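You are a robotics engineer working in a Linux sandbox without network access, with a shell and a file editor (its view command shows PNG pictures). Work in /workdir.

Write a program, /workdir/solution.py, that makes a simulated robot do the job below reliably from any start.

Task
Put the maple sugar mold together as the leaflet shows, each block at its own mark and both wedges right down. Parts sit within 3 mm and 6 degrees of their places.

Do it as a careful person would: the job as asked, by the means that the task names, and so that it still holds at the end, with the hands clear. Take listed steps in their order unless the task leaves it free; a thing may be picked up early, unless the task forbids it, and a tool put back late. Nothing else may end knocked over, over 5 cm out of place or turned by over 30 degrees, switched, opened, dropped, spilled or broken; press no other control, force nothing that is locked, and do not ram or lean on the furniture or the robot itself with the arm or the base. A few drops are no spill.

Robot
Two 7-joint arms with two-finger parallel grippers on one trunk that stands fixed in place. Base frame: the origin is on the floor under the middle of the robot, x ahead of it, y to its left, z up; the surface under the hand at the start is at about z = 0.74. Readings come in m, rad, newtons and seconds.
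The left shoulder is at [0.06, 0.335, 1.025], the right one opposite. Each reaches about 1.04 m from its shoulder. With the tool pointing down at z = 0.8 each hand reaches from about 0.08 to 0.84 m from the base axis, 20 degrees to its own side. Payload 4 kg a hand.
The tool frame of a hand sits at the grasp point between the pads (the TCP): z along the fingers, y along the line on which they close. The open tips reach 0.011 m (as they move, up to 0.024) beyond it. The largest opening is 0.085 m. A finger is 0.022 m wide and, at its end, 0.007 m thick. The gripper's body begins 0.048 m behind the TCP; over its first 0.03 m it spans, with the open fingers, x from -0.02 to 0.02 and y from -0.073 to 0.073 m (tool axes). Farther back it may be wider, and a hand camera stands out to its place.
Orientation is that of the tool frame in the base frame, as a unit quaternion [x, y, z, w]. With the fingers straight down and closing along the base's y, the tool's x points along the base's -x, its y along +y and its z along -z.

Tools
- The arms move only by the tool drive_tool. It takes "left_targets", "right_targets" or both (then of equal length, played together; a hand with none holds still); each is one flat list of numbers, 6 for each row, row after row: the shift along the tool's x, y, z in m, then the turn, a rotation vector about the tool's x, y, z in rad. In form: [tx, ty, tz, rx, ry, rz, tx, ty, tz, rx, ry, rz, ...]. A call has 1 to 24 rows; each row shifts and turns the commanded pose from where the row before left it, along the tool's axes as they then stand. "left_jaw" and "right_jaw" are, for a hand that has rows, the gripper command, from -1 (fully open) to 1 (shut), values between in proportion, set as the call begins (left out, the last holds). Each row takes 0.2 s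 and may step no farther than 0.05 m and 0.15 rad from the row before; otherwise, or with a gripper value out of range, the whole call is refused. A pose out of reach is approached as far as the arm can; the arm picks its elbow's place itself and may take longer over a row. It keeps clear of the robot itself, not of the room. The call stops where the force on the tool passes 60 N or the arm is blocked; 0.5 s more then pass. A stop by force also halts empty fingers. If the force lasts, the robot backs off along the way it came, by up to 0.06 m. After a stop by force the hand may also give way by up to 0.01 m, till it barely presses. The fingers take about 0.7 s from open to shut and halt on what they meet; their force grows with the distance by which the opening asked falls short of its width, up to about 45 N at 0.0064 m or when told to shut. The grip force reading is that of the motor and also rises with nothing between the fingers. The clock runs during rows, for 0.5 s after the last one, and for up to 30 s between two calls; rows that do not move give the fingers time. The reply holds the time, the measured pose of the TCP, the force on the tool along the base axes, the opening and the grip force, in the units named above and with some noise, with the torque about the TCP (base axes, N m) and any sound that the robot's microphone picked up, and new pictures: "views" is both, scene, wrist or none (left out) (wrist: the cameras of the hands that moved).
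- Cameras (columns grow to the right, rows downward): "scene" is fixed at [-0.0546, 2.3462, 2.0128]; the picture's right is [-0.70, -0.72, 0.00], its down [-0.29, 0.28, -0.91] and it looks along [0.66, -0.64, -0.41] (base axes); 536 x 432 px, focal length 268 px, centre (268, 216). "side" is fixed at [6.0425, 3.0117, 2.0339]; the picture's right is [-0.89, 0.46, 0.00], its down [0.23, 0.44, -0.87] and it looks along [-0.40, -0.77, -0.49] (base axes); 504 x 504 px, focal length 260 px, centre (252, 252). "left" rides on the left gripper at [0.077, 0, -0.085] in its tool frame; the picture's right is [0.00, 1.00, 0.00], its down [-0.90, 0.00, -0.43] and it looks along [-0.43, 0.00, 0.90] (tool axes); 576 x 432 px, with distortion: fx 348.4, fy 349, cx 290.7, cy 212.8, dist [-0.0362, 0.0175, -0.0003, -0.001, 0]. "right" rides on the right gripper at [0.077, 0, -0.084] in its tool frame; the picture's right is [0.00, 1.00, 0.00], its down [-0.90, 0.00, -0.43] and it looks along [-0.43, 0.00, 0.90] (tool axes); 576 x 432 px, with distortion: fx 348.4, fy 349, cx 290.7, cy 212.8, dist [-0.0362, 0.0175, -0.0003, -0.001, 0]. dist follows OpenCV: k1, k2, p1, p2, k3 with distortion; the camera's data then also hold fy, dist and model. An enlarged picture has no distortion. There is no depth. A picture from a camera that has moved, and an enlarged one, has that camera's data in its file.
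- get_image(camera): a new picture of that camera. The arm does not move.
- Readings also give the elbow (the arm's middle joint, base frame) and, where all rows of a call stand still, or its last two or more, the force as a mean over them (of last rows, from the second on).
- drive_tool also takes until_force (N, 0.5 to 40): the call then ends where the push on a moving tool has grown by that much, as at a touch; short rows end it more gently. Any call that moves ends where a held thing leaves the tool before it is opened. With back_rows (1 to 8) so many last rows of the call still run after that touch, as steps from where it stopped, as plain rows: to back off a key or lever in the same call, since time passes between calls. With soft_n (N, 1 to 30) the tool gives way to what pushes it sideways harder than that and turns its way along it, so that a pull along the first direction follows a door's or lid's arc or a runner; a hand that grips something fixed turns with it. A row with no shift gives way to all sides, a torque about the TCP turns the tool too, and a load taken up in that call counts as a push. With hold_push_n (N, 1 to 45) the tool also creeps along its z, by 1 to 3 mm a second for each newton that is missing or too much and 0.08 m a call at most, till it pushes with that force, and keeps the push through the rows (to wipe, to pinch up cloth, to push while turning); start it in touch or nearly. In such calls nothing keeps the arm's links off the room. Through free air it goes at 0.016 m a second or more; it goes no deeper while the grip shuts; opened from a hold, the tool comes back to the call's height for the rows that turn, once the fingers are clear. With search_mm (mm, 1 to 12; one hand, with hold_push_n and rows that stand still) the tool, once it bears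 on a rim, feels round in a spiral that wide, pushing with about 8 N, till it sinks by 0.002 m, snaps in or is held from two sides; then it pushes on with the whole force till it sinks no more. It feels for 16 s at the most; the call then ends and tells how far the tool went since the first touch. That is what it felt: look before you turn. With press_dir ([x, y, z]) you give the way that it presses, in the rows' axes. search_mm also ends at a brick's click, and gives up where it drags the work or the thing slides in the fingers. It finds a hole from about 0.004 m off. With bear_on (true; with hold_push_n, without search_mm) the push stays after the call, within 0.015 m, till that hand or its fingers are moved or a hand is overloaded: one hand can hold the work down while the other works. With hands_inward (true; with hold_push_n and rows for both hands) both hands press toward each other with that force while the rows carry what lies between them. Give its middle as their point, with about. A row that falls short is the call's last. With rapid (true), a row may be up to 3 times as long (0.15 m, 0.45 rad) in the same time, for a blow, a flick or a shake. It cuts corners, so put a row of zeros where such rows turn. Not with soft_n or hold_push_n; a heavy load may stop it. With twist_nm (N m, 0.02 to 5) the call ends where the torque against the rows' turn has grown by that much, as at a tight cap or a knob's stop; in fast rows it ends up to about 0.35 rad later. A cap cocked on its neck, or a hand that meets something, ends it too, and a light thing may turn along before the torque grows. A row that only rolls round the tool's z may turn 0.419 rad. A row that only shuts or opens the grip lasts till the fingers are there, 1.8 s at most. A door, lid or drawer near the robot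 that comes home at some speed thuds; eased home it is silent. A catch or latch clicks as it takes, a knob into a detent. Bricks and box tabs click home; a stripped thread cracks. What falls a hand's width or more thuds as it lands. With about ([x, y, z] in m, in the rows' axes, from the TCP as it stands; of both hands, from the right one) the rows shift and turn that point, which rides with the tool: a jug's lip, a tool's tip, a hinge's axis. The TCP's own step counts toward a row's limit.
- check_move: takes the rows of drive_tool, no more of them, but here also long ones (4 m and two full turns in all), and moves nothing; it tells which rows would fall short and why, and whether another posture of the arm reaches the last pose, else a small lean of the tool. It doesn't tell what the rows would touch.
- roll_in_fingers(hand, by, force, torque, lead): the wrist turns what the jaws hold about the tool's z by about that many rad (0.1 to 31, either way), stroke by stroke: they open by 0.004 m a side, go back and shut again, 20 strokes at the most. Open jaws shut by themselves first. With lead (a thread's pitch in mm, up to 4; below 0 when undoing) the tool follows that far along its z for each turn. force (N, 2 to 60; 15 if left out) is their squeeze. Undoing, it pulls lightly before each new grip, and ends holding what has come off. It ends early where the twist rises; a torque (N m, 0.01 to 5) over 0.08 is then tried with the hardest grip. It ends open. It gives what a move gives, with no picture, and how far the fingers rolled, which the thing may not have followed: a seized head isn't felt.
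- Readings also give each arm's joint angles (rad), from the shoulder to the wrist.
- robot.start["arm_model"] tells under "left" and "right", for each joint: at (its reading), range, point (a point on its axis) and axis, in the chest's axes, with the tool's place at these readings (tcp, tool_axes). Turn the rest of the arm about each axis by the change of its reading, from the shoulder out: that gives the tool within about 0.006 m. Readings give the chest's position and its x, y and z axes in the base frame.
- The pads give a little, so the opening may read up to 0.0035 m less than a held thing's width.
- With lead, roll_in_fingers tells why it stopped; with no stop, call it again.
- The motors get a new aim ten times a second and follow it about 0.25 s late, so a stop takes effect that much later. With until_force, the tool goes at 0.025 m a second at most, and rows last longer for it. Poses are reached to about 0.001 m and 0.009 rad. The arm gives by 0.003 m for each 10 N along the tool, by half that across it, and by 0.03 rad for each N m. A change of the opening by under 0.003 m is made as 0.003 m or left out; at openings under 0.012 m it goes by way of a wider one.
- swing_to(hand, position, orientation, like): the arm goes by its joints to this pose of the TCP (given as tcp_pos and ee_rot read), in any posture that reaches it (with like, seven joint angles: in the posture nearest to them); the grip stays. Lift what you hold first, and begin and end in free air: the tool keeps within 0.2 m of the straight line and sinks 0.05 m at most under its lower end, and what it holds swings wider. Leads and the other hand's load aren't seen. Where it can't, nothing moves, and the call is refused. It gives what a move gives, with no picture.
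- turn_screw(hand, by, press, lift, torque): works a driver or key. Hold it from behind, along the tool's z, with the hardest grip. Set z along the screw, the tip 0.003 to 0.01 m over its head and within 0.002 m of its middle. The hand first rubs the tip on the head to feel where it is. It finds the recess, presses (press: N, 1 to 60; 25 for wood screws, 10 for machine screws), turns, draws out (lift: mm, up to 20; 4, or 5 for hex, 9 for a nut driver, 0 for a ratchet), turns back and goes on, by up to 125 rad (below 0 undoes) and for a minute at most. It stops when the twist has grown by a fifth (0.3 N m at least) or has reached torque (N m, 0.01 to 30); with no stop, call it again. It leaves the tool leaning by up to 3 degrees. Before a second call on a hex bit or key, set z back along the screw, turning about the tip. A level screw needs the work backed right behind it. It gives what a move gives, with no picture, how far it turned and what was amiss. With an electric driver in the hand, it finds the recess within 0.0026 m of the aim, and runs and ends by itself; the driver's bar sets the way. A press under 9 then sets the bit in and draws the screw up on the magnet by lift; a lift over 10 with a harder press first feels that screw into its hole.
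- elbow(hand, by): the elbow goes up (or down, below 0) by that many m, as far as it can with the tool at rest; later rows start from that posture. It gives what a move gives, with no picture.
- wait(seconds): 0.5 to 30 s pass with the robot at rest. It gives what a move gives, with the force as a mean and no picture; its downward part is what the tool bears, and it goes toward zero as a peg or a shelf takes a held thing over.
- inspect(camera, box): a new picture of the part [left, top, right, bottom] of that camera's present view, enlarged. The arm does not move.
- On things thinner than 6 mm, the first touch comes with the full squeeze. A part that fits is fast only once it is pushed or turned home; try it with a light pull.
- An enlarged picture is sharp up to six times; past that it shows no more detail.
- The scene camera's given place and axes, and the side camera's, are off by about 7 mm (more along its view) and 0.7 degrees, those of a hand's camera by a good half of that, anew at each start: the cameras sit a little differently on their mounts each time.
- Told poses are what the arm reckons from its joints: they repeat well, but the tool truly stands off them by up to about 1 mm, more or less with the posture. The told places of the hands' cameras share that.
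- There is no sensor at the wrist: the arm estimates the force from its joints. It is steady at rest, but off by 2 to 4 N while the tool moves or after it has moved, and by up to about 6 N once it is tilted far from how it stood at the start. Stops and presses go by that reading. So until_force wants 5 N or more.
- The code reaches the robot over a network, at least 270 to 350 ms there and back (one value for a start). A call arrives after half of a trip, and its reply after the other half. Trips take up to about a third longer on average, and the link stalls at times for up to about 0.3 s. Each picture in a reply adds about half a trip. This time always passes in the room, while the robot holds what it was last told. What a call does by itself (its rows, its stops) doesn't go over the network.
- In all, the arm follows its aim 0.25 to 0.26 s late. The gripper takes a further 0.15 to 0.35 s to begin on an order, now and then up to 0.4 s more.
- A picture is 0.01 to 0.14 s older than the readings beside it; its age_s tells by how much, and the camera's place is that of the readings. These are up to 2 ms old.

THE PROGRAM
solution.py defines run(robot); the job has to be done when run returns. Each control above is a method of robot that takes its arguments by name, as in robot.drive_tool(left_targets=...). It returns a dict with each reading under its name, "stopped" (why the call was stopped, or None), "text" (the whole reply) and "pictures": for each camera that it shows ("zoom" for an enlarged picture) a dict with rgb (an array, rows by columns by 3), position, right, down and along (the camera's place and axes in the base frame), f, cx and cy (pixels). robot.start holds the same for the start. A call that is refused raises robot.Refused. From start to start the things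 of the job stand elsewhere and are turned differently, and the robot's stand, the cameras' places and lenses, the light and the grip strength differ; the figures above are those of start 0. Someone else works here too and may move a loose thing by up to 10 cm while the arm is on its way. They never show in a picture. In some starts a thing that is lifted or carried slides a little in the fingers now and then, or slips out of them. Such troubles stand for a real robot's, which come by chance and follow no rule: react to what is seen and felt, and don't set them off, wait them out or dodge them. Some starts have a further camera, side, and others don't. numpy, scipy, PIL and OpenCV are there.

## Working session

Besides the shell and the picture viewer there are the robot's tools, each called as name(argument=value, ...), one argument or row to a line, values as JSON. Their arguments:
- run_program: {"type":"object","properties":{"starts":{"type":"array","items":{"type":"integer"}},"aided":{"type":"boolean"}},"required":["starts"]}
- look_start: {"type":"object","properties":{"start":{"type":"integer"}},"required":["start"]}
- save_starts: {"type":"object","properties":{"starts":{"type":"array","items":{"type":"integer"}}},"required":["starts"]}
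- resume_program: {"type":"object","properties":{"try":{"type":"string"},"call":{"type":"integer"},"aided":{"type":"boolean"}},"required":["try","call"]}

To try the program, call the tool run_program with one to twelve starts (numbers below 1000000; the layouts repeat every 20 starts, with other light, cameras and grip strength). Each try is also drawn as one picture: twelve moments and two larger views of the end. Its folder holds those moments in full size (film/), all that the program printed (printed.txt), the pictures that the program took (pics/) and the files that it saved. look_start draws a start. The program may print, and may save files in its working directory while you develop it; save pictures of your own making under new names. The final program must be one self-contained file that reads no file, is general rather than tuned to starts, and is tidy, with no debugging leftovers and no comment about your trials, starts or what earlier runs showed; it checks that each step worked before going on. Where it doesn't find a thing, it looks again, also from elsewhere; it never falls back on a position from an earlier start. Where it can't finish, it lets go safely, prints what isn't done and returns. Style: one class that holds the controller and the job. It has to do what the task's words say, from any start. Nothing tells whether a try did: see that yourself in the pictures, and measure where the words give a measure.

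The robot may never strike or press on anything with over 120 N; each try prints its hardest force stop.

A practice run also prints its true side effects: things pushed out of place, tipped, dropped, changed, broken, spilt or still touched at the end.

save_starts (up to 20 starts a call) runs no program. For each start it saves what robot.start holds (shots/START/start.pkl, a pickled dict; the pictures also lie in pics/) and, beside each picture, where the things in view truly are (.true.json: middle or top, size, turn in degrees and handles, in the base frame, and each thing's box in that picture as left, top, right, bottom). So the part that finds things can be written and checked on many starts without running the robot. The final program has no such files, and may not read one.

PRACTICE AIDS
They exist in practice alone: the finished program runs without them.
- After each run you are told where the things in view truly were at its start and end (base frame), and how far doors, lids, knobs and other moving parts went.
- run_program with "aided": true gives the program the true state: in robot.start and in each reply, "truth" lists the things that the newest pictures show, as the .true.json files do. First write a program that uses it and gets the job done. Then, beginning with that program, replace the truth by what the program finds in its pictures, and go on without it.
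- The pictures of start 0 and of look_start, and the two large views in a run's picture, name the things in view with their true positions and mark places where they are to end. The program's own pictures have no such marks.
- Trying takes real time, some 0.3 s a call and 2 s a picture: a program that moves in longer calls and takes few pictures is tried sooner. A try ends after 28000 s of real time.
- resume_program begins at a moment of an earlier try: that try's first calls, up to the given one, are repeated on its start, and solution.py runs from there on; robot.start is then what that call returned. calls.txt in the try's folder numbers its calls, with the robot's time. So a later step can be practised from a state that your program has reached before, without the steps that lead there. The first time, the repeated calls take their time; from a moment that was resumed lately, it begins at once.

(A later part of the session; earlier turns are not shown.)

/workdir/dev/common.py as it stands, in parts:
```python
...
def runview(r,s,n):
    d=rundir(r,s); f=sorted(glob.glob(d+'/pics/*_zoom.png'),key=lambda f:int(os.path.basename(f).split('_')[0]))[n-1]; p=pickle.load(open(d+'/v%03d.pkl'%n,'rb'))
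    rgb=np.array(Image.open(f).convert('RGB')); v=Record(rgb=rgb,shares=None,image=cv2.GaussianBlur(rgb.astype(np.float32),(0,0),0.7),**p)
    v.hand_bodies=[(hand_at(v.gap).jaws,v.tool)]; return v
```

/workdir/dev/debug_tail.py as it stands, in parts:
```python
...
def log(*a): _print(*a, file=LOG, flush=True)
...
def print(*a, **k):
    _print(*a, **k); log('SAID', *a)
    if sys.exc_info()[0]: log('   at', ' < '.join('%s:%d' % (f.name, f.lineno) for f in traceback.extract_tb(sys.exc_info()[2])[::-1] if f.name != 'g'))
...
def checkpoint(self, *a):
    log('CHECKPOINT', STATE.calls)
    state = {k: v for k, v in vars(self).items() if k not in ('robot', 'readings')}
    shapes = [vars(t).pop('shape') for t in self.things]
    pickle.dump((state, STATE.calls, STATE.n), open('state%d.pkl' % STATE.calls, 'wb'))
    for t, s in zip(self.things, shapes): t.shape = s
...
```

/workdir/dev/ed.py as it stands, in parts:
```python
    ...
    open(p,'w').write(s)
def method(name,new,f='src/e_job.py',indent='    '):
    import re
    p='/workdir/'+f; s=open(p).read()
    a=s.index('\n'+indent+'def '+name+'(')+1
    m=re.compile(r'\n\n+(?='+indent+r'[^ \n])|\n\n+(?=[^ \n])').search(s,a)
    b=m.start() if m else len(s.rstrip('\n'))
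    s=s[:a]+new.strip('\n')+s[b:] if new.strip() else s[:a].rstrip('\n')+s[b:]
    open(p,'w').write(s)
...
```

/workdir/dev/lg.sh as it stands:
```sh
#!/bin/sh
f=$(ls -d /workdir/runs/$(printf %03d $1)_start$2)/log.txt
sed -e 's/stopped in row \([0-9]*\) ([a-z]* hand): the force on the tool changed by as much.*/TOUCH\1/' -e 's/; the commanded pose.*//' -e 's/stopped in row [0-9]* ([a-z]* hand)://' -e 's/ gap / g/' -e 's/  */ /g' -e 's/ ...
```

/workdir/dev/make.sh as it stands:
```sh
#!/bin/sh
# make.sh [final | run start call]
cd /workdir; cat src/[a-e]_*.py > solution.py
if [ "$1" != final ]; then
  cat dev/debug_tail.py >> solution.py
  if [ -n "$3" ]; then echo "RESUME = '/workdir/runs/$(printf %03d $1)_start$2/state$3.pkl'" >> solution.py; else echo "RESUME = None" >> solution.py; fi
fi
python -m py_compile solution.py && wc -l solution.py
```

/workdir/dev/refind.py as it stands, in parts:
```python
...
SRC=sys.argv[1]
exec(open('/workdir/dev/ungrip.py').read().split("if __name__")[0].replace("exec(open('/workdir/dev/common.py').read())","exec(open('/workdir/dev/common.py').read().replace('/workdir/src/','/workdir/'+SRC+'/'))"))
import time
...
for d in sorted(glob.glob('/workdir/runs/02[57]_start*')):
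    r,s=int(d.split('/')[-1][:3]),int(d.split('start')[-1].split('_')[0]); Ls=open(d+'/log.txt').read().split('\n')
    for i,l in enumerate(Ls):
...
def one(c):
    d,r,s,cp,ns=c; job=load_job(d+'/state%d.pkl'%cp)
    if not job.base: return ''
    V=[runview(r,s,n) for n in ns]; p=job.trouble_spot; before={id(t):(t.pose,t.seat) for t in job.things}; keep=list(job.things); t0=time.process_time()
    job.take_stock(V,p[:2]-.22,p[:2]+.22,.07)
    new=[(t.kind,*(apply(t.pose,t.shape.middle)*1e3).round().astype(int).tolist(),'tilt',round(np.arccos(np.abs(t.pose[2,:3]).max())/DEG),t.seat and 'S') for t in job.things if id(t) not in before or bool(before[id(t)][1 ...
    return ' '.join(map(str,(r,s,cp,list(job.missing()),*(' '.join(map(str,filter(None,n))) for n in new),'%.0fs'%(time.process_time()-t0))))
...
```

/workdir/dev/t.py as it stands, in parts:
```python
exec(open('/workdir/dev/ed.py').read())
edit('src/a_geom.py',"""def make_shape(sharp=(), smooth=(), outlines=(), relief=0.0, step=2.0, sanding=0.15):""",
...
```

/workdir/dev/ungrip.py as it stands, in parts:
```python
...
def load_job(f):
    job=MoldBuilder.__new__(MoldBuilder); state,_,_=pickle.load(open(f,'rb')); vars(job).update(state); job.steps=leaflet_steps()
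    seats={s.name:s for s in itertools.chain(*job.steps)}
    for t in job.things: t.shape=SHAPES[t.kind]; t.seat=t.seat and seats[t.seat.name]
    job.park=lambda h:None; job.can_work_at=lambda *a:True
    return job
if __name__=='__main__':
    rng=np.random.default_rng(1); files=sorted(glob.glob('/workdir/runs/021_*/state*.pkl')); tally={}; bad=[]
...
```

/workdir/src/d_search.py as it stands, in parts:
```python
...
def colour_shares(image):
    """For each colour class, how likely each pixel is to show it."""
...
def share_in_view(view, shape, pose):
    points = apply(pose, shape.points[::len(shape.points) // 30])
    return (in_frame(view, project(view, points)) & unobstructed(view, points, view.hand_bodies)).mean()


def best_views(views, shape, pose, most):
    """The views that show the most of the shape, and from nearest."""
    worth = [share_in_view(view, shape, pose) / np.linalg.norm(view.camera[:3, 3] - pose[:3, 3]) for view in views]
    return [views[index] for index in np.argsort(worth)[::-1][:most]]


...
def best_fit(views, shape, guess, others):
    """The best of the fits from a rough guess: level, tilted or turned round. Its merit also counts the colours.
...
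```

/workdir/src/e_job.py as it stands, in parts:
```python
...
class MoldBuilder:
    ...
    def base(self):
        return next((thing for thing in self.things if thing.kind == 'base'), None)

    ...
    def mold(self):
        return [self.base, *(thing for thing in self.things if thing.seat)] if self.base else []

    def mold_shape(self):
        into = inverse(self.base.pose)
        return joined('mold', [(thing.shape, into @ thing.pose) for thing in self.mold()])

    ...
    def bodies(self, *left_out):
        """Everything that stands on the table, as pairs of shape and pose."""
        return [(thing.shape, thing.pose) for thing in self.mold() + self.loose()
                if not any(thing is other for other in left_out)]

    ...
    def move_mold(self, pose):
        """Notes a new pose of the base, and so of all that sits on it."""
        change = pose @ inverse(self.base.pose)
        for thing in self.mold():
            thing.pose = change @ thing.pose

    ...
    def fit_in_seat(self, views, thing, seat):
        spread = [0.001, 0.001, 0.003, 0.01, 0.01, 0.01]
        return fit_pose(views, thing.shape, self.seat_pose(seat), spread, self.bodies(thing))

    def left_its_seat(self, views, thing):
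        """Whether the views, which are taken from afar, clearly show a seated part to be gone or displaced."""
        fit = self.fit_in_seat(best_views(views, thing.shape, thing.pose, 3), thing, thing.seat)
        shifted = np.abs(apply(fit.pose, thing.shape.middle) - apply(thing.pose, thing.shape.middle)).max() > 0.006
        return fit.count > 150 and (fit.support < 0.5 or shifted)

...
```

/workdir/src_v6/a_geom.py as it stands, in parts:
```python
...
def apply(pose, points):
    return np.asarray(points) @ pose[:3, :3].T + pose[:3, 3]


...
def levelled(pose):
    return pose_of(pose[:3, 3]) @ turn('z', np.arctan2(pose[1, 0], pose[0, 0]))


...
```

```bash
cd /workdir && cat > dev/seatsup.py <<'E'
import sys
exec(open('/workdir/dev/ungrip.py').read().split("if __name__")[0])
from multiprocessing import Pool
cases=[]
for d in sorted(glob.glob('/workdir/runs/02[0157]_start*')):
    r,s=int(d.split('/')[-1][:3]),int(d.split('start')[-1].split('_')[0]); Ls=open(d+'/log.txt').read().split('\n')
    cps=[i for i,l in enumerate(Ls) if l.startswith('CHECKPOINT')]
    for i in cps:
        if Ls[i+1]=='RECOVER' or i==cps[-1]:
            cp=int(Ls[i].split()[1]); ns=[]
            for m in Ls[i:]:
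                if m.startswith('STOCK'): break
                if m.startswith('  pic'): ns.append(int(m.split()[1]))
            if (s==101 and cp>900) or (s==105 and cp>500) or (s==114 and cp>830) or (s==118 and cp>510) or not 2<=len(ns)<=4: continue
            cases.append((d,r,s,cp,ns))
def one(c):
    d,r,s,cp,ns=c
    try:
        job=load_job(d+'/state%d.pkl'%cp)
        if not job.base: return []
        V=[runview(r,s,n) for n in ns]
        for v in V: v.shares=colour_shares(v.image)
        if sum(share_in_view(v,job.base.shape,job.base.pose) for v in V)>1.5:
            f=best_fit(V,job.mold_shape(),levelled(job.base.pose),job.bodies(*job.mold()))
            if f.merit<=.5: return []
            job.move_mold(f.pose)
        out=[]
        for t in job.mold()[1:]:
            f=job.fit_in_seat(best_views(V,t.shape,t.pose,3),t,t.seat)
            sh=np.abs(apply(f.pose,t.shape.middle)-apply(t.pose,t.shape.middle)).max()*1e3
            if f.count>150: out.append((round(f.support,2),f.count,round(sh,1),r,s,cp,t.seat.name))
        return out
    except Exception as e: return [(9,repr(e),r,s,cp)]
if __name__=='__main__':
    cv2.setNumThreads(1)
    with Pool(2) as P_: R=sum(P_.map(one,cases),[])
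    print(len(cases),len(R),'err',[r for r in R if r[0]==9][:3]); R=[r for r in R if r[0]!=9]
    for r in sorted(R)[:22]: print(*r)
    print(); 
    for r in sorted(R,key=lambda r:-r[2])[:8]: print(*r)
E
OMP_NUM_THREADS=1 timeout 550 python dev/seatsup.py
```

```text
120 746 err []
0.24 541 1.3 25 103 491 tree block
0.34 952 1.3 27 118 508 tree-end yoke
0.46 397 1.0 27 114 697 star block
0.61 1644 0.2 25 107 357 plain-edge side
0.63 398 0.6 20 6 524 heart block
0.64 373 1.0 20 6 524 star block
0.64 522 1.2 20 6 524 tree block
0.65 1092 0.2 25 106 358 plain-edge side
0.66 608 0.8 25 101 820 star block
0.67 1105 0.7 27 109 501 plain-edge side
0.67 1183 0.6 27 109 540 plain-edge side
0.68 956 1.4 20 6 524 tree-end yoke
0.69 1267 0.2 25 103 491 marked-edge side
0.69 1580 0.2 25 101 820 plain-edge side
0.7 659 0.2 25 103 491 heart block
0.7 933 1.5 20 6 524 marked-edge side
0.71 279 0.9 21 28 2245 star block
0.71 431 0.5 20 17 585 heart block
0.72 317 1.4 20 6 524 star-end wedge
0.72 758 0.3 27 118 508 plain-edge side
0.72 1185 0.2 27 114 697 plain-edge side
0.72 1269 1.0 27 109 540 marked-edge side

0.83 1850 4.0 20 17 285 marked-edge side
0.86 1633 3.7 20 17 351 marked-edge side
0.85 374 3.2 20 6 524 divider after the star
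0.73 807 3.1 20 6 524 star-end yoke
0.78 156 3.0 21 28 1120 star-end yoke
0.84 425 3.0 27 112 550 divider after the tree
0.89 513 3.0 27 114 521 marked-edge side
0.82 405 2.9 27 109 676 divider after the heart
```

```bash
cd /workdir && python - <<'E'
exec(open('dev/ed.py').read())
f='src/e_job.py'; s=open(f).read()
old='''        """Whether the views, which are taken from afar, clearly show a seated part to be gone or displaced."""
'''
new='''        """Whether the views show a seated part to be gone or displaced. Setbacks in a row make the test stricter."""
'''
assert old in s; s=s.replace(old,new)
old="return fit.count > 150 and (fit.support < 0.5 or shifted)"
assert old in s; s=s.replace(old,"return fit.count > 150 and (fit.support < 0.55 + 0.01 * self.setbacks or shifted)")
open(f,'w').write(s)
E
dev/make.sh 27 114 697; tail -3 /tmp/refind_new.txt
```

```text
1974 solution.py
27 114 814 [] yoke 433 572 802 tilt 38 14s
27 118 375 [] yoke 604 315 773 tilt 4s
27 118 508 [] yoke 419 -180 805 tilt 18 7s
```

resume_program(
  try="runs/027_start114",
  call=697,
)

```text
start 114: the program ran to its end; ended at 1639 s after 209 calls; force stops 0; side effects: none; picture: runs/029_start114/film.png
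truly, at the start (base frame, m): mold base middle [0.667, -0.025, 0.771], turned 145.0 degrees; tree block middle [0.607, -0.381, 0.76], turned -90.0 degrees; heart block middle [0.611, -0.21, 0.76], turned 94.0 degrees; star block middle [0.55, -0.297, 0.757], turned -3.0 degrees; divider middle [0.709, -0.247, 0.783], turned -90.0 degrees; divider middle [0.71, -0.307, 0.783], turned -90.0 degrees; divider middle [0.71, -0.367, 0.783], turned -90.0 degrees; mold side middle [0.594, 0.344, 0.773], turned -97.0 degrees; yoke middle [0.749, 0.417, 0.773], turned 101.0 degrees; wedge middle [0.772, 0.359, 0.781], turned -97.0 degrees; mold side middle [0.646, 0.338, 0.773], turned 83.0 degrees; yoke middle [0.697, 0.259, 0.773], turned -7.0 degrees; wedge middle [0.764, 0.289, 0.781], turned -97.0 degrees; mold frame board middle [0.683, 0.334, 0.76], turned -97.0 degrees; mold print board middle [0.665, -0.307, 0.752], turned -90.0 degrees
truly, at the end (base frame, m): mold base middle [0.526, 0.041, 0.771], turned 145.0 degrees; tree block middle [0.572, 0.005, 0.767], turned 145.0 degrees; heart block middle [0.524, 0.038, 0.767], turned 145.0 degrees; star block middle [0.476, 0.071, 0.767], turned 145.0 degrees; divider middle [0.501, 0.055, 0.788], turned -35.0 degrees; divider middle [0.548, 0.022, 0.788], turned -35.0 degrees; divider middle [0.453, 0.088, 0.788], turned -35.0 degrees; mold side middle [0.545, 0.068, 0.78], turned 145.0 degrees; yoke middle [0.434, 0.106, 0.793], turned 145.0 degrees; wedge middle [0.46, 0.144, 0.804], turned 143.0 degrees; mold side middle [0.503, 0.008, 0.78], turned -35.0 degrees; yoke middle [0.619, -0.023, 0.793], turned 144.0 degrees; wedge middle [0.646, 0.015, 0.804], turned 146.0 degrees; mold print board middle [0.665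, -0.307, 0.752], turned -90.0 degrees; battery charger middle [0.56, 0.78, 0.89], turned 90.0 degrees; mold frame board middle [0.683, 0.334, 0.76], turned -96.0 degrees
The mold is put together.
seated 12 t 1638.8 cpu 56 rail 0.25 edge 0.60
```

```bash
cd /workdir && ls runs | tail -4 && rm -rf src_v7 && cp -r src src_v7 && dev/make.sh && echo "DROPS = (3, dict(side=.04, divider=.04, yoke=.15, wedge=.7, tree=.03, heart=.03, star=.03))" >> solution.py && tail -3 solution.py | cut -c1-150
```

```text
027_start115
027_start118
028_start118
029_start114
1974 solution.py
    print('seated', sum(bool(t.seat) for t in job.things), 't', job.readings['t'], 'cpu %.0f' % time.process_time(), 'rail %.2f edge %.2f' % (STATE.ra
RESUME = None
DROPS = (3, dict(side=.04, divider=.04, yoke=.15, wedge=.7, tree=.03, heart=.03, star=.03))
```

View /workdir/runs/029_start114/film.png

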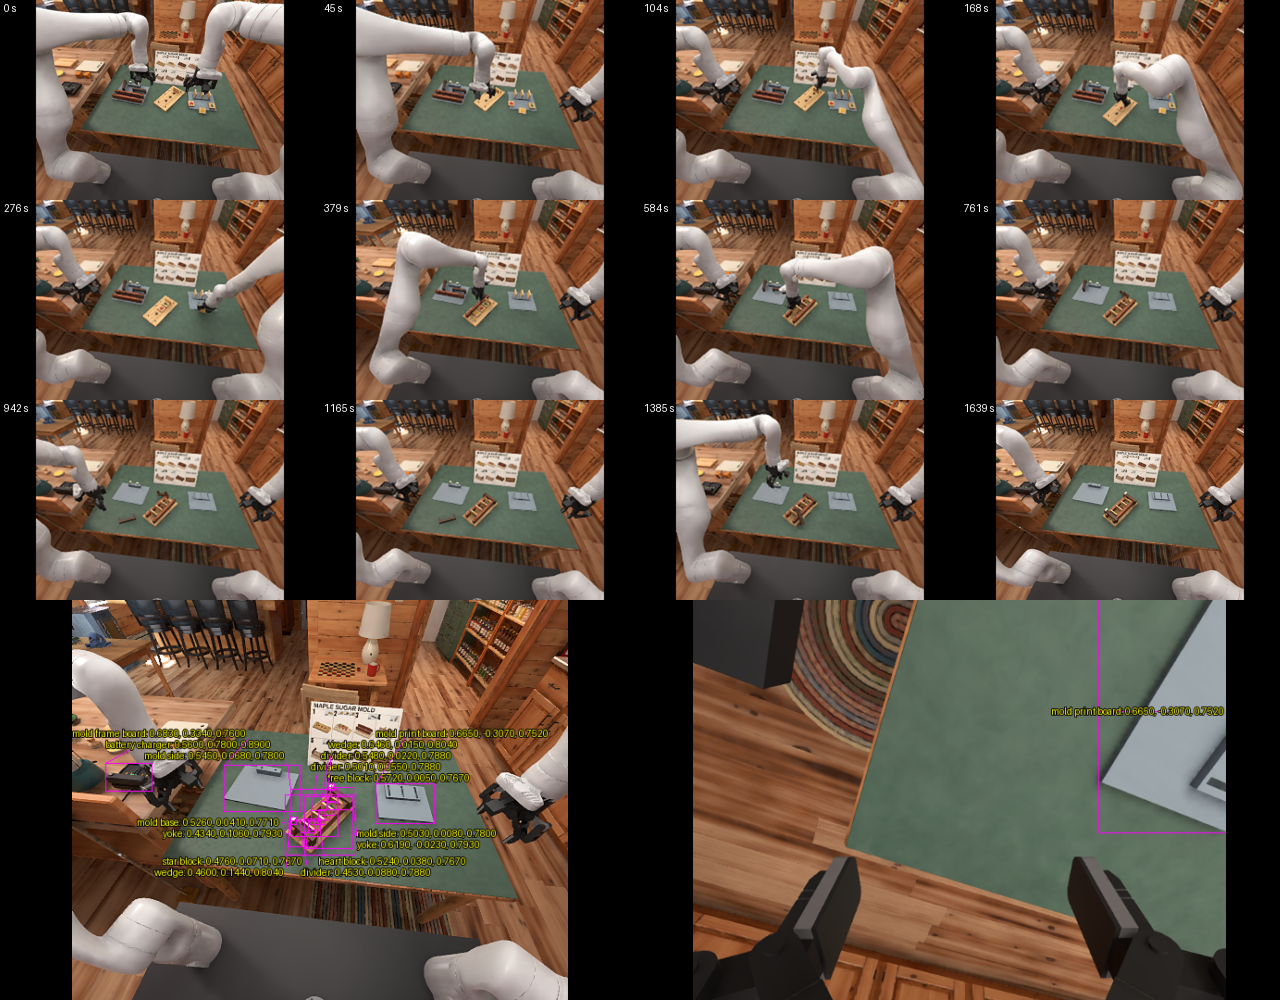

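run_program(
  starts=[116,117,119,120,122,124],
)

```text
start 116: the program ran to its end; ended at 2504 s after 1360 calls; force stops 0; side effects: none; picture: runs/030_start116/film.png
truly, at the start (base frame, m): mold base middle [0.519, -0.013, 0.771], turned -97.0 degrees; tree block middle [0.477, -0.397, 0.76], turned 5.0 degrees; heart block middle [0.469, -0.203, 0.76], turned 88.0 degrees; star block middle [0.453, -0.295, 0.758], turned -153.0 degrees; divider middle [0.61, -0.245, 0.783], turned -90.0 degrees; divider middle [0.61, -0.305, 0.783], turned -90.0 degrees; divider middle [0.61, -0.365, 0.783], turned -90.0 degrees; mold side middle [0.485, 0.3, 0.773], turned -90.0 degrees; yoke middle [0.676, 0.438, 0.768], turned 14.0 degrees; wedge middle [0.66, 0.335, 0.781], turned -90.0 degrees; mold side middle [0.537, 0.3, 0.773], turned 90.0 degrees; yoke middle [0.665, 0.171, 0.768], turned 173.0 degrees; wedge middle [0.66, 0.265, 0.781], turned -90.0 degrees; mold frame board middle [0.575, 0.3, 0.76], turned -90.0 degrees; mold print board middle [0.565, -0.305, 0.752], turned -90.0 degrees
truly, at the end (base frame, m): mold base middle [0.518, -0.011, 0.771], turned -97.0 degrees; tree block middle [0.529, 0.047, 0.767], turned -97.0 degrees; heart block middle [0.522, -0.011, 0.767], turned -97.0 degrees; star block middle [0.515, -0.068, 0.767], turned -97.0 degrees; divider middle [0.51, -0.097, 0.788], turned -97.0 degrees; divider middle [0.518, -0.039, 0.788], turned -97.0 degrees; divider middle [0.524, 0.018, 0.788], turned -97.0 degrees; mold side middle [0.484, -0.006, 0.78], turned -97.0 degrees; yoke middle [0.533, 0.102, 0.793], turned -97.0 degrees; wedge middle [0.457, -0.116, 0.804], turned -97.0 degrees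; mold side middle [0.558, -0.015, 0.78], turned 83.0 degrees; yoke middle [0.504, -0.122, 0.793], turned -98.0 degrees; wedge middle [0.53, 0.132, 0.764], turned -107.0 degrees; mold print board middle [0.565, -0.305, 0.752], turned -90.0 degrees; mold frame board middle [0.575, 0.3, 0.76], turned -90.0 degrees; battery charger middle [0.46, 0.78, 0.89], turned 90.0 degrees
Setback: the yoke slipped out of the left hand.
DROP yoke
Setback: the yoke slipped out of the left hand.
DROP wedge
Setback: the wedge slipped out of the left hand.
Setback: no part for the tree-end wedge is to be seen.
Setback: no part for the tree-end wedge is to be seen.
Setback: the wedge is not where it was.
Setback: no part for the tree-end wedge is to be seen.
Setback: no part for the tree-end wedge is to be seen.
Setback: no part for the tree-end wedge is to be seen.
Setback: no part for the tree-end wedge is to be seen.
Setback: the wedge is not where it was.
Setback: no part for the tree-end wedge is to be seen.
Not done: tree-end wedge.
seated 11 t 2503.9 cpu 489 rail 0.34 edge 0.61

start 117: the program ran to its end; ended at 965 s after 564 calls; force stops 0; side effects: none; picture: runs/030_start117/film.png
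truly, at the start (base frame, m): mold base middle [0.598, -0.075, 0.771], turned 81.0 degrees; tree block middle [0.507, -0.429, 0.76], turned -90.0 degrees; heart block middle [0.507, -0.281, 0.76], turned -90.0 degrees; star block middle [0.507, -0.355, 0.76], turned -90.0 degrees; divider middle [0.61, -0.295, 0.783], turned -90.0 degrees; divider middle [0.61, -0.355, 0.783], turned -90.0 degrees; divider middle [0.61, -0.415, 0.783], turned -90.0 degrees; mold side middle [0.493, 0.338, 0.773], turned 91.0 degrees; yoke middle [0.672, 0.371, 0.768], turned 104.0 degrees; wedge middle [0.66, 0.285, 0.781], turned -90.0 degrees; mold side middle [0.558, 0.404, 0.773], turned 89.0 degrees; yoke middle [0.649, 0.157, 0.768], turned 104.0 degrees; wedge middle [0.66, 0.215, 0.781], turned -90.0 degrees; mold print board middle [0.565, -0.355, 0.752], turned -90.0 degrees; mold frame board middle [0.575, 0.25, 0.76], turned -90.0 degrees; sugar mold leaflet middle [0.838, -0.129, 0.873], turned -83.0 degrees
truly, at the end (base frame, m): mold base middle [0.445, -0.055, 0.771], turned 84.0 degrees; tree block middle [0.436, -0.113, 0.767], turned 83.0 degrees; heart block middle [0.442, -0.055, 0.767], turned 84.0 degrees; star block middle [0.448, 0.003, 0.767], turned 84.0 degrees; divider middle [0.451, 0.032, 0.788], turned 84.0 degrees; divider middle [0.44, -0.083, 0.788], turned -97.0 degrees; divider middle [0.446, -0.026, 0.788], turned -97.0 degrees; mold side middle [0.479, -0.059, 0.78], turned 84.0 degrees; yoke middle [0.434, -0.168, 0.793], turned 83.0 degrees; wedge middle [0.505, 0.052, 0.804], turned -96.0 degrees; mold side middle [0.406, -0.051, 0.78], turned -96.0 degrees; yoke middle [0.459, 0.057, 0.793], turned 83.0 degrees; wedge middle [0.48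, -0.173, 0.804], turned -97.0 degrees; mold print board middle [0.565, -0.355, 0.752], turned -90.0 degrees; battery charger middle [0.46, 0.73, 0.89], turned 90.0 degrees; mold frame board middle [0.575, 0.25, 0.76], turned -90.0 degrees
The mold is put together.
seated 12 t 964.6 cpu 71 rail 0.27 edge 0.55

start 119: the program ran to its end; ended at 1416 s after 830 calls; force stops 0; side effects: none; picture: runs/030_start119/film.png
truly, at the start (base frame, m): mold base middle [0.597, -0.128, 0.771], turned 21.0 degrees; tree block middle [0.482, -0.457, 0.749], turned 179.0 degrees; heart block middle [0.557, -0.331, 0.76], turned -90.0 degrees; star block middle [0.589, -0.399, 0.76], turned -179.0 degrees; divider middle [0.66, -0.345, 0.783], turned -90.0 degrees; divider middle [0.66, -0.405, 0.783], turned -90.0 degrees; divider middle [0.66, -0.465, 0.783], turned -90.0 degrees; mold side middle [0.544, 0.209, 0.773], turned -92.0 degrees; yoke middle [0.729, 0.343, 0.768], turned 103.0 degrees; wedge middle [0.72, 0.237, 0.781], turned -92.0 degrees; mold side middle [0.596, 0.207, 0.773], turned 88.0 degrees; yoke middle [0.669, 0.072, 0.768], turned 176.0 degrees; wedge middle [0.718, 0.167, 0.781], turned -92.0 degrees; mold print board middle [0.615, -0.405, 0.752], turned -90.0 degrees; mold frame board middle [0.634, 0.205, 0.76], turned -92.0 degrees
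truly, at the end (base frame, m): mold base middle [0.45, -0.041, 0.771], turned -14.0 degrees; tree block middle [0.395, -0.024, 0.767], turned -14.0 degrees; heart block middle [0.45, -0.038, 0.767], turned -14.0 degrees; star block middle [0.506, -0.052, 0.767], turned -14.0 degrees; divider middle [0.478, -0.045, 0.788], turned -14.0 degrees; divider middle [0.422, -0.031, 0.788], turned -15.0 degrees; divider middle [0.535, -0.059, 0.788], turned -14.0 degrees; mold side middle [0.459, -0.003, 0.78], turned 166.0 degrees; yoke middle [0.559, -0.069, 0.793], turned -14.0 degrees; wedge middle [0.328, -0.061, 0.804], turned -14.0 degrees; mold side middle [0.442, -0.074, 0.78], turned -14.0 degrees; yoke middle [0.34, -0.016, 0.793], turned -14.0 degrees; wedge middle [0.548, -0.114, 0.804], turned -14.0 degrees; battery charger middle [0.51, 0.68, 0.89], turned 90.0 degrees; mold print board middle [0.615, -0.405, 0.752], turned -90.0 degrees; lamp battery middle [0.68, 0.62, 0.881], turned -86.0 degrees
DROP yoke
Setback: the yoke slipped out of the left hand.
DROP yoke
Setback: the yoke slipped out of the left hand.
DROP wedge
Setback: the wedge slipped out of the left hand.
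Setback: the star-end yoke is out of its seat.
Setback: the star-end yoke is out of its seat.
The mold is put together.
seated 12 t 1415.8 cpu 138 rail 0.22 edge 0.50

start 120: the program ran to its end; ended at 1230 s after 690 calls; force stops 0; side effects: none; picture: runs/030_start120/film.png
truly, at the start (base frame, m): mold base middle [0.504, -0.006, 0.771], turned -180.0 degrees; tree block middle [0.413, -0.384, 0.749], turned 95.0 degrees; heart block middle [0.522, -0.175, 0.756], turned -85.0 degrees; star block middle [0.525, -0.304, 0.76], turned 46.0 degrees; divider middle [0.61, -0.245, 0.783], turned -90.0 degrees; divider middle [0.61, -0.305, 0.783], turned -90.0 degrees; divider middle [0.61, -0.365, 0.783], turned -90.0 degrees; mold side middle [0.508, 0.32, 0.773], turned -90.0 degrees; yoke middle [0.62, 0.391, 0.773], turned 0.0 degrees; wedge middle [0.683, 0.355, 0.781], turned -90.0 degrees; mold side middle [0.56, 0.32, 0.773], turned 90.0 degrees; yoke middle [0.62, 0.247, 0.773], turned 0.0 degrees; wedge middle [0.683, 0.285, 0.781], turned -90.0 degrees; mold print board middle [0.565, -0.305, 0.752], turned -90.0 degrees; mold frame board middle [0.598, 0.32, 0.76], turned -90.0 degrees
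truly, at the end (base frame, m): mold base middle [0.51, -0.003, 0.771], turned 180.0 degrees; tree block middle [0.568, -0.006, 0.767], turned 179.0 degrees; heart block middle [0.51, -0.006, 0.767], turned 179.0 degrees; star block middle [0.452, -0.005, 0.767], turned 179.0 degrees; divider middle [0.481, -0.005, 0.788], turned -1.0 degrees; divider middle [0.539, -0.006, 0.788], turned -1.0 degrees; divider middle [0.423, -0.004, 0.788], turned -1.0 degrees; mold side middle [0.51, -0.043, 0.78], turned -1.0 degrees; yoke middle [0.398, -0.001, 0.793], turned 180.0 degrees; wedge middle [0.624, 0.043, 0.804], turned -1.0 degrees; mold side middle [0.511, 0.031, 0.78], turned 179.0 degrees; yoke middle [0.624, -0.004, 0.793], turned 179.0 degrees; wedge middle [0.398, 0.045, 0.804], turned 179.0 degrees; mold print board middle [0.565, -0.305, 0.752], turned -90.0 degrees; mold frame board middle [0.597, 0.32, 0.76], turned -90.0 degrees; battery charger middle [0.46, 0.78, 0.89], turned 90.0 degrees
DROP wedge
Setback: the wedge slipped out of the left hand.
DROP wedge
Setback: the wedge slipped out of the right hand.
DROP wedge
Setback: the wedge slipped out of the left hand.
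The mold is put together.
seated 12 t 1229.7 cpu 113 rail 0.15 edge 0.61

start 122: the program ran to its end; ended at 1719 s after 952 calls; force stops 0; side effects: none; picture: runs/030_start122/film.png
truly, at the start (base frame, m): mold base middle [0.583, -0.117, 0.771], turned 179.0 degrees; tree block middle [0.476, -0.469, 0.76], turned 178.0 degrees; heart block middle [0.516, -0.282, 0.757], turned 90.0 degrees; star block middle [0.507, -0.405, 0.76], turned -90.0 degrees; divider middle [0.61, -0.345, 0.783], turned -90.0 degrees; divider middle [0.61, -0.405, 0.783], turned -90.0 degrees; divider middle [0.61, -0.465, 0.783], turned -90.0 degrees; mold side middle [0.485, 0.2, 0.773], turned -90.0 degrees; yoke middle [0.62, 0.337, 0.768], turned -43.0 degrees; wedge middle [0.66, 0.235, 0.781], turned -90.0 degrees; mold side middle [0.537, 0.2, 0.773], turned 90.0 degrees; yoke middle [0.692, 0.076, 0.751], turned -132.0 degrees; wedge middle [0.66, 0.165, 0.781], turned -90.0 degrees; mold print board middle [0.565, -0.405, 0.752], turned -90.0 degrees; mold frame board middle [0.575, 0.2, 0.76], turned -90.0 degrees; sugar mold leaflet middle [0.845, -0.104, 0.873], turned -89.0 degrees
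truly, at the end (base frame, m): mold base middle [0.488, -0.081, 0.771], turned -171.0 degrees; tree block middle [0.546, -0.075, 0.767], turned -171.0 degrees; heart block middle [0.489, -0.085, 0.767], turned -171.0 degrees; star block middle [0.432, -0.094, 0.767], turned -171.0 degrees; divider middle [0.46, -0.088, 0.788], turned -171.0 degrees; divider middle [0.517, -0.079, 0.788], turned 9.0 degrees; divider middle [0.403, -0.098, 0.788], turned -170.0 degrees; mold side middle [0.495, -0.121, 0.78], turned 9.0 degrees; yoke middle [0.6, -0.062, 0.793], turned -171.0 degrees; wedge middle [0.593, -0.016, 0.804], turned -171.0 degrees; mold side middle [0.483, -0.047, 0.78], turned -171.0 degrees; yoke middle [0.377, -0.098, 0.793], turned -171.0 degrees; wedge middle [0.369, -0.052, 0.804], turned -171.0 degrees; battery charger middle [0.46, 0.68, 0.89], turned 90.0 degrees; mold print board middle [0.565, -0.405, 0.752], turned -90.0 degrees; lamp battery middle [0.63, 0.62, 0.881], turned -86.0 degrees
truly, parts that move: battery charger power button slides from 0 (shut) to 3 (open) mm: -0 at the start, -0 to -0 on the way, -0 at the end
Setback: the base is not where it was.
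Setback: the marked-edge side does not sit right.
Setback: the yoke slipped out of the left hand.
Setback: the yoke slipped out of the right hand.
Setback: the yoke slipped out of the right hand.
DROP wedge
Setback: the wedge slipped out of the left hand.
DROP wedge
Setback: the wedge slipped out of the left hand.
DROP wedge
Setback: the wedge slipped out of the left hand.
Setback: the wedge could not be gripped where it lay.
The mold is put together.
seated 12 t 1718.6 cpu 183 rail 0.13 edge 0.50

start 124: the program ran to its end; ended at 2178 s after 1203 calls; force stops 0; side effects: none; picture: runs/030_start124/film.png
truly, at the start (base frame, m): mold base middle [0.734, 0.082, 0.771], turned 89.0 degrees; tree block middle [0.523, -0.265, 0.749], turned 60.0 degrees; heart block middle [0.566, -0.115, 0.76], turned 157.0 degrees; star block middle [0.607, -0.205, 0.76], turned -90.0 degrees; divider middle [0.71, -0.145, 0.783], turned -90.0 degrees; divider middle [0.71, -0.205, 0.783], turned -90.0 degrees; divider middle [0.71, -0.265, 0.783], turned -90.0 degrees; mold side middle [0.582, 0.403, 0.773], turned -90.0 degrees; yoke middle [0.753, 0.544, 0.768], turned 34.0 degrees; wedge middle [0.757, 0.436, 0.781], turned -90.0 degrees; mold side middle [0.634, 0.402, 0.773], turned 90.0 degrees; yoke middle [0.731, 0.278, 0.773], turned 108.0 degrees; wedge middle [0.757, 0.366, 0.781], turned -90.0 degrees; mold print board middle [0.665, -0.205, 0.752], turned -90.0 degrees; mold frame board middle [0.672, 0.402, 0.76], turned -90.0 degrees
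truly, at the end (base frame, m): mold base middle [0.487, 0.095, 0.771], turned 97.0 degrees; tree block middle [0.492, 0.037, 0.767], turned 97.0 degrees; heart block middle [0.485, 0.094, 0.767], turned 97.0 degrees; star block middle [0.477, 0.152, 0.767], turned 97.0 degrees; divider middle [0.489, 0.066, 0.788], turned -83.0 degrees; divider middle [0.481, 0.124, 0.788], turned -83.0 degrees; divider middle [0.473, 0.181, 0.788], turned -83.0 degrees; mold side middle [0.521, 0.1, 0.78], turned 97.0 degrees; yoke middle [0.474, 0.208, 0.793], turned 97.0 degrees; wedge middle [0.52, 0.213, 0.804], turned -83.0 degrees; mold side middle [0.448, 0.09, 0.78], turned -83.0 degrees; yoke middle [0.503, -0.017, 0.793], turned 97.0 degrees; wedge middle [0.549, -0.011, 0.804], turned 97.0 degrees; mold frame board middle [0.672, 0.402, 0.76], turned -90.0 degrees
DROP yoke
Setback: the yoke slipped out of the left hand.
DROP wedge
Setback: the wedge slipped out of the left hand.
DROP wedge
Setback: the wedge slipped out of the left hand.
Setback: the tree-end wedge does not go in.
Setback: the tree-end wedge does not go in.
Setback: no part for the star-end wedge is to be seen.
Setback: no part for the star-end wedge is to be seen.
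The mold is put together.
seated 12 t 2178.1 cpu 297 rail 0.29 edge 0.70
```

```bash
cd /workdir && dev/lg.sh 30 116 | grep -vE '^ drive|^ check' | awk '/DROP wedge/{f=1} f' | cut -c1-150 | tr '\n' '|' | sed 's/| pic /,/g' | tr '|' '\n' | head -90; cat dev/show.py
```

```text
DROP wedge [0.54 0.16 0.82] 5 8
SAID Setback: the wedge slipped out of the left hand.
 at check_holds:1034 < drive:1046 < dropping:1955 < try_travel:1140 < travel:1146 < insert:1664 < set_in:1689 < deliver:1610 < advance:1810 < build:18
CHECKPOINT 514
RECOVER,101 left,102 left,103 left
STOCK 18s missing {'wedge': 1} lost False table 0.7398
SURVEY,104 right,105 right,106 right,107 right,108 right,109 left,110 left,111 left,112 left,113 left
STOCK 17s missing {'wedge': 1} lost False table 0.7398,114 right,115 right,116 right,117 right,118 right,119 right,120 left,121 left,122 left,123 left,124 left,125 left
STOCK 18s missing {'wedge': 1} lost False table 0.7398
CHECKPOINT 627
SAID Setback: no part for the tree-end wedge is to be seen.
 at fetch:1574 < advance:1818 < build:1834
CHECKPOINT 627
RECOVER,126 left,127 left,128 left
STOCK 13s missing {'wedge': 1} lost False table 0.7398
SURVEY,129 right,130 right,131 right,132 right,133 right,134 left,135 left,136 left,137 left,138 left
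STOCK 17s missing {'wedge': 1} lost False table 0.7398,139 right,140 right,141 right,142 right,143 right,144 right,145 left,146 left,147 left,148 left,149 left,150 left
STOCK 20s missing {'wedge': 1} lost False table 0.7398
CHECKPOINT 741
SAID Setback: no part for the tree-end wedge is to be seen.
 at fetch:1574 < advance:1818 < build:1834
CHECKPOINT 741
RECOVER,151 left,152 left,153 left
STOCK 15s missing {} lost False table 0.7398
 + wedge [531.3 147.98 787.99] [-156. -78. -126.] 
CHECKPOINT 755
CHOOSE none of 204 0.3s
 CHECK right (row 12: joint 6 at its end (1 is at the shoulder); short by 0.017 m and 0.314 rad; another posture of the arm reaches the last pose) of 
PASS 0.1s wedge left [] cost 2.02 tip [-3.55 0. 25.95] dir [-0.97 0. 0.26] w 8 [30.] lean [12.] 
 -> wedge right ['tree-end wedge'] cost 1.61 tip [0. -0. 43.5] dir [0. -0. -1.] w 22 [32.] lean [0.] 
 at [0.6 -0.2 0.81] [array([0.14, -0.73, -0.67]), array([0.05, 0.85, -0.53])]
CHOOSE wedge left [] cost 2.02 tip [-3.55 0. 25.95] dir [-0.97 0. 0.26] w 8 [30.] lean [12.] of 1 0.0s,154 left
SAID Setback: the wedge is not where it was.
 at see_thing:1323 < hover_over:1528 < grasp:1550 < fetch:1589 < advance:1818 < build:1834
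CHECKPOINT 765
RECOVER,155 left,156 left,157 left
STOCK 19s missing {} lost False table 0.7398
 + wedge [721.85 59.89 824.96] [10. -11. 1.] 
SURVEY,158 right,159 right,160 right,161 right,162 right,163 left,164 left,165 left,166 left,167 left
STOCK 17s missing {'wedge': 1} lost False table 0.7398,168 right,169 right,170 right,171 right,172 right,173 right,174 left,175 left,176 left,177 left,178 left,179 left
STOCK 21s missing {'wedge': 1} lost False table 0.7398
CHECKPOINT 879
SAID Setback: no part for the tree-end wedge is to be seen.
 at fetch:1574 < advance:1818 < build:1834
CHECKPOINT 879
RECOVER,180 left,181 left,182 left
STOCK 15s missing {'wedge': 1} lost False table 0.7398
SURVEY,183 right,184 right,185 right,186 right,187 right,188 left,189 left,190 left,191 left,192 left
STOCK 18s missing {'wedge': 1} lost False table 0.7398,193 right,194 right,195 right,196 right,197 right,198 right,199 left,200 left,201 left,202 left,203 left,204 left
STOCK 20s missing {'wedge': 1} lost False table 0.7398
CHECKPOINT 993
SAID Setback: no part for the tree-end wedge is to be seen.
 at fetch:1574 < advance:1818 < build:1834
CHECKPOINT 993
RECOVER,205 left,206 left,207 left
STOCK 15s missing {'wedge': 1} lost False table 0.7398
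SURVEY,208 right,209 right,210 right,211 right,212 right,213 left,214 left,215 left,216 left,217 left
STOCK 17s missing {'wedge': 1} lost False table 0.7398,218 right,219 right,220 right,221 right,222 right,223 right,224 left,225 left,226 left,227 left,228 left,229 left
STOCK 18s missing {'wedge': 1} lost False table 0.7398
CHECKPOINT 1107
SAID Setback: no part for the tree-end wedge is to be seen.
 at fetch:1574 < advance:1818 < build:1834
CHECKPOINT 1107
RECOVER,230 left,231 left,232 left
STOCK 15s missing {} lost False table 0.7398
 + wedge [530.39 141.53 777.95] [-95. 17. 14.] 
SURVEY,233 right,234 right,235 right,236 right,237 right,238 left,239 left,240 left,241 left,242 left
STOCK 18s missing {'wedge': 1} lost False table 0.7398,243 right,244 right,245 right,246 right,247 right,248 right,249 left,250 left,251 left,252 left,253 left,254 left
STOCK 21s missing {'wedge': 1} lost False table 0.7398
CHECKPOINT 1221
SAID Setback: no part for the tree-end wedge is to be seen.
 at fetch:1574 < advance:1818 < build:1834
CHECKPOINT 1221
RECOVER,255 left,256 left,257 left
STOCK 14s missing {} lost False table 0.7398
 + wedge [529.53 147.74 786.93] [-156. -75. -124.] 
CHECKPOINT 1235
CHOOSE none of 204 0.3s
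PASS 0.1s wedge left [] cost 3.24 tip [-2.5 0. 19. ] dir [-1. 0. -0.] w 8 [30.] lean [15.] 
 -> wedge right ['tree-end wedge'] cost 1.69 tip [0. -0. 43.5] dir [0. -0. -1.] w 22 [32.] lean [0.] 
 at [0.43 -0.19 0.85] [array([-0.14, -0.79, -0.6 ]), array([0.14, 0.58, -0.8 ])]
CHOOSE wedge left [] cost 3.24 tip [-2.5 0. 19. ] dir [-1. 0. -0.] w 8 [30.] lean [15.] of 1 0.0s,258 left
SAID Setback: the wedge is not where it was.
 at see_thing:1323 < hover_over:1528 < grasp:1550 < fetch:1589 < advance:1818 < build:1834
CHECKPOINT 1244
RECOVER,259 left,260 left,261 left
STOCK 17s missing {'wedge': 1} lost False table 0.7398
SURVEY,262 right,263 right,264 right,265 right,266 right,267 left,268 left,269 left,270 left,271 left
STOCK 17s missing {'wedge': 1} lost False table 0.7398,272 right,273 right,274 right,275 right,276 right,277 right,278 left,279 left,280 left,281 left,282 left,283 left
STOCK 21s missing {'wedge': 1} lost False table 0.7398
# show.py run start [raw] n n n
exec(open('/workdir/dev/common.py').read())
r,s=map(int,sys.argv[1:3]); ims=[]
for a in sys.argv[3:]:
    v=runview(r,s,int(a.strip('r'))); k=1.3
    im=overlay(v,[] if 'r' in a else [(SHAPES[b[0]],b[1]) for b in v.bodies],k)[::-1,::-1].copy(); cv2.putText(im,a,(5,25),0,.8,(255,255,255),2); ims.append(im)
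save(ims,min(3,len(ims)) if len(ims)!=4 else 2,'/workdir/pics/t.jpg',rot=False)
```

```bash
cd /workdir && python dev/show.py 30 116 101r 102r 103r 154r
```

```text
(no output)
```

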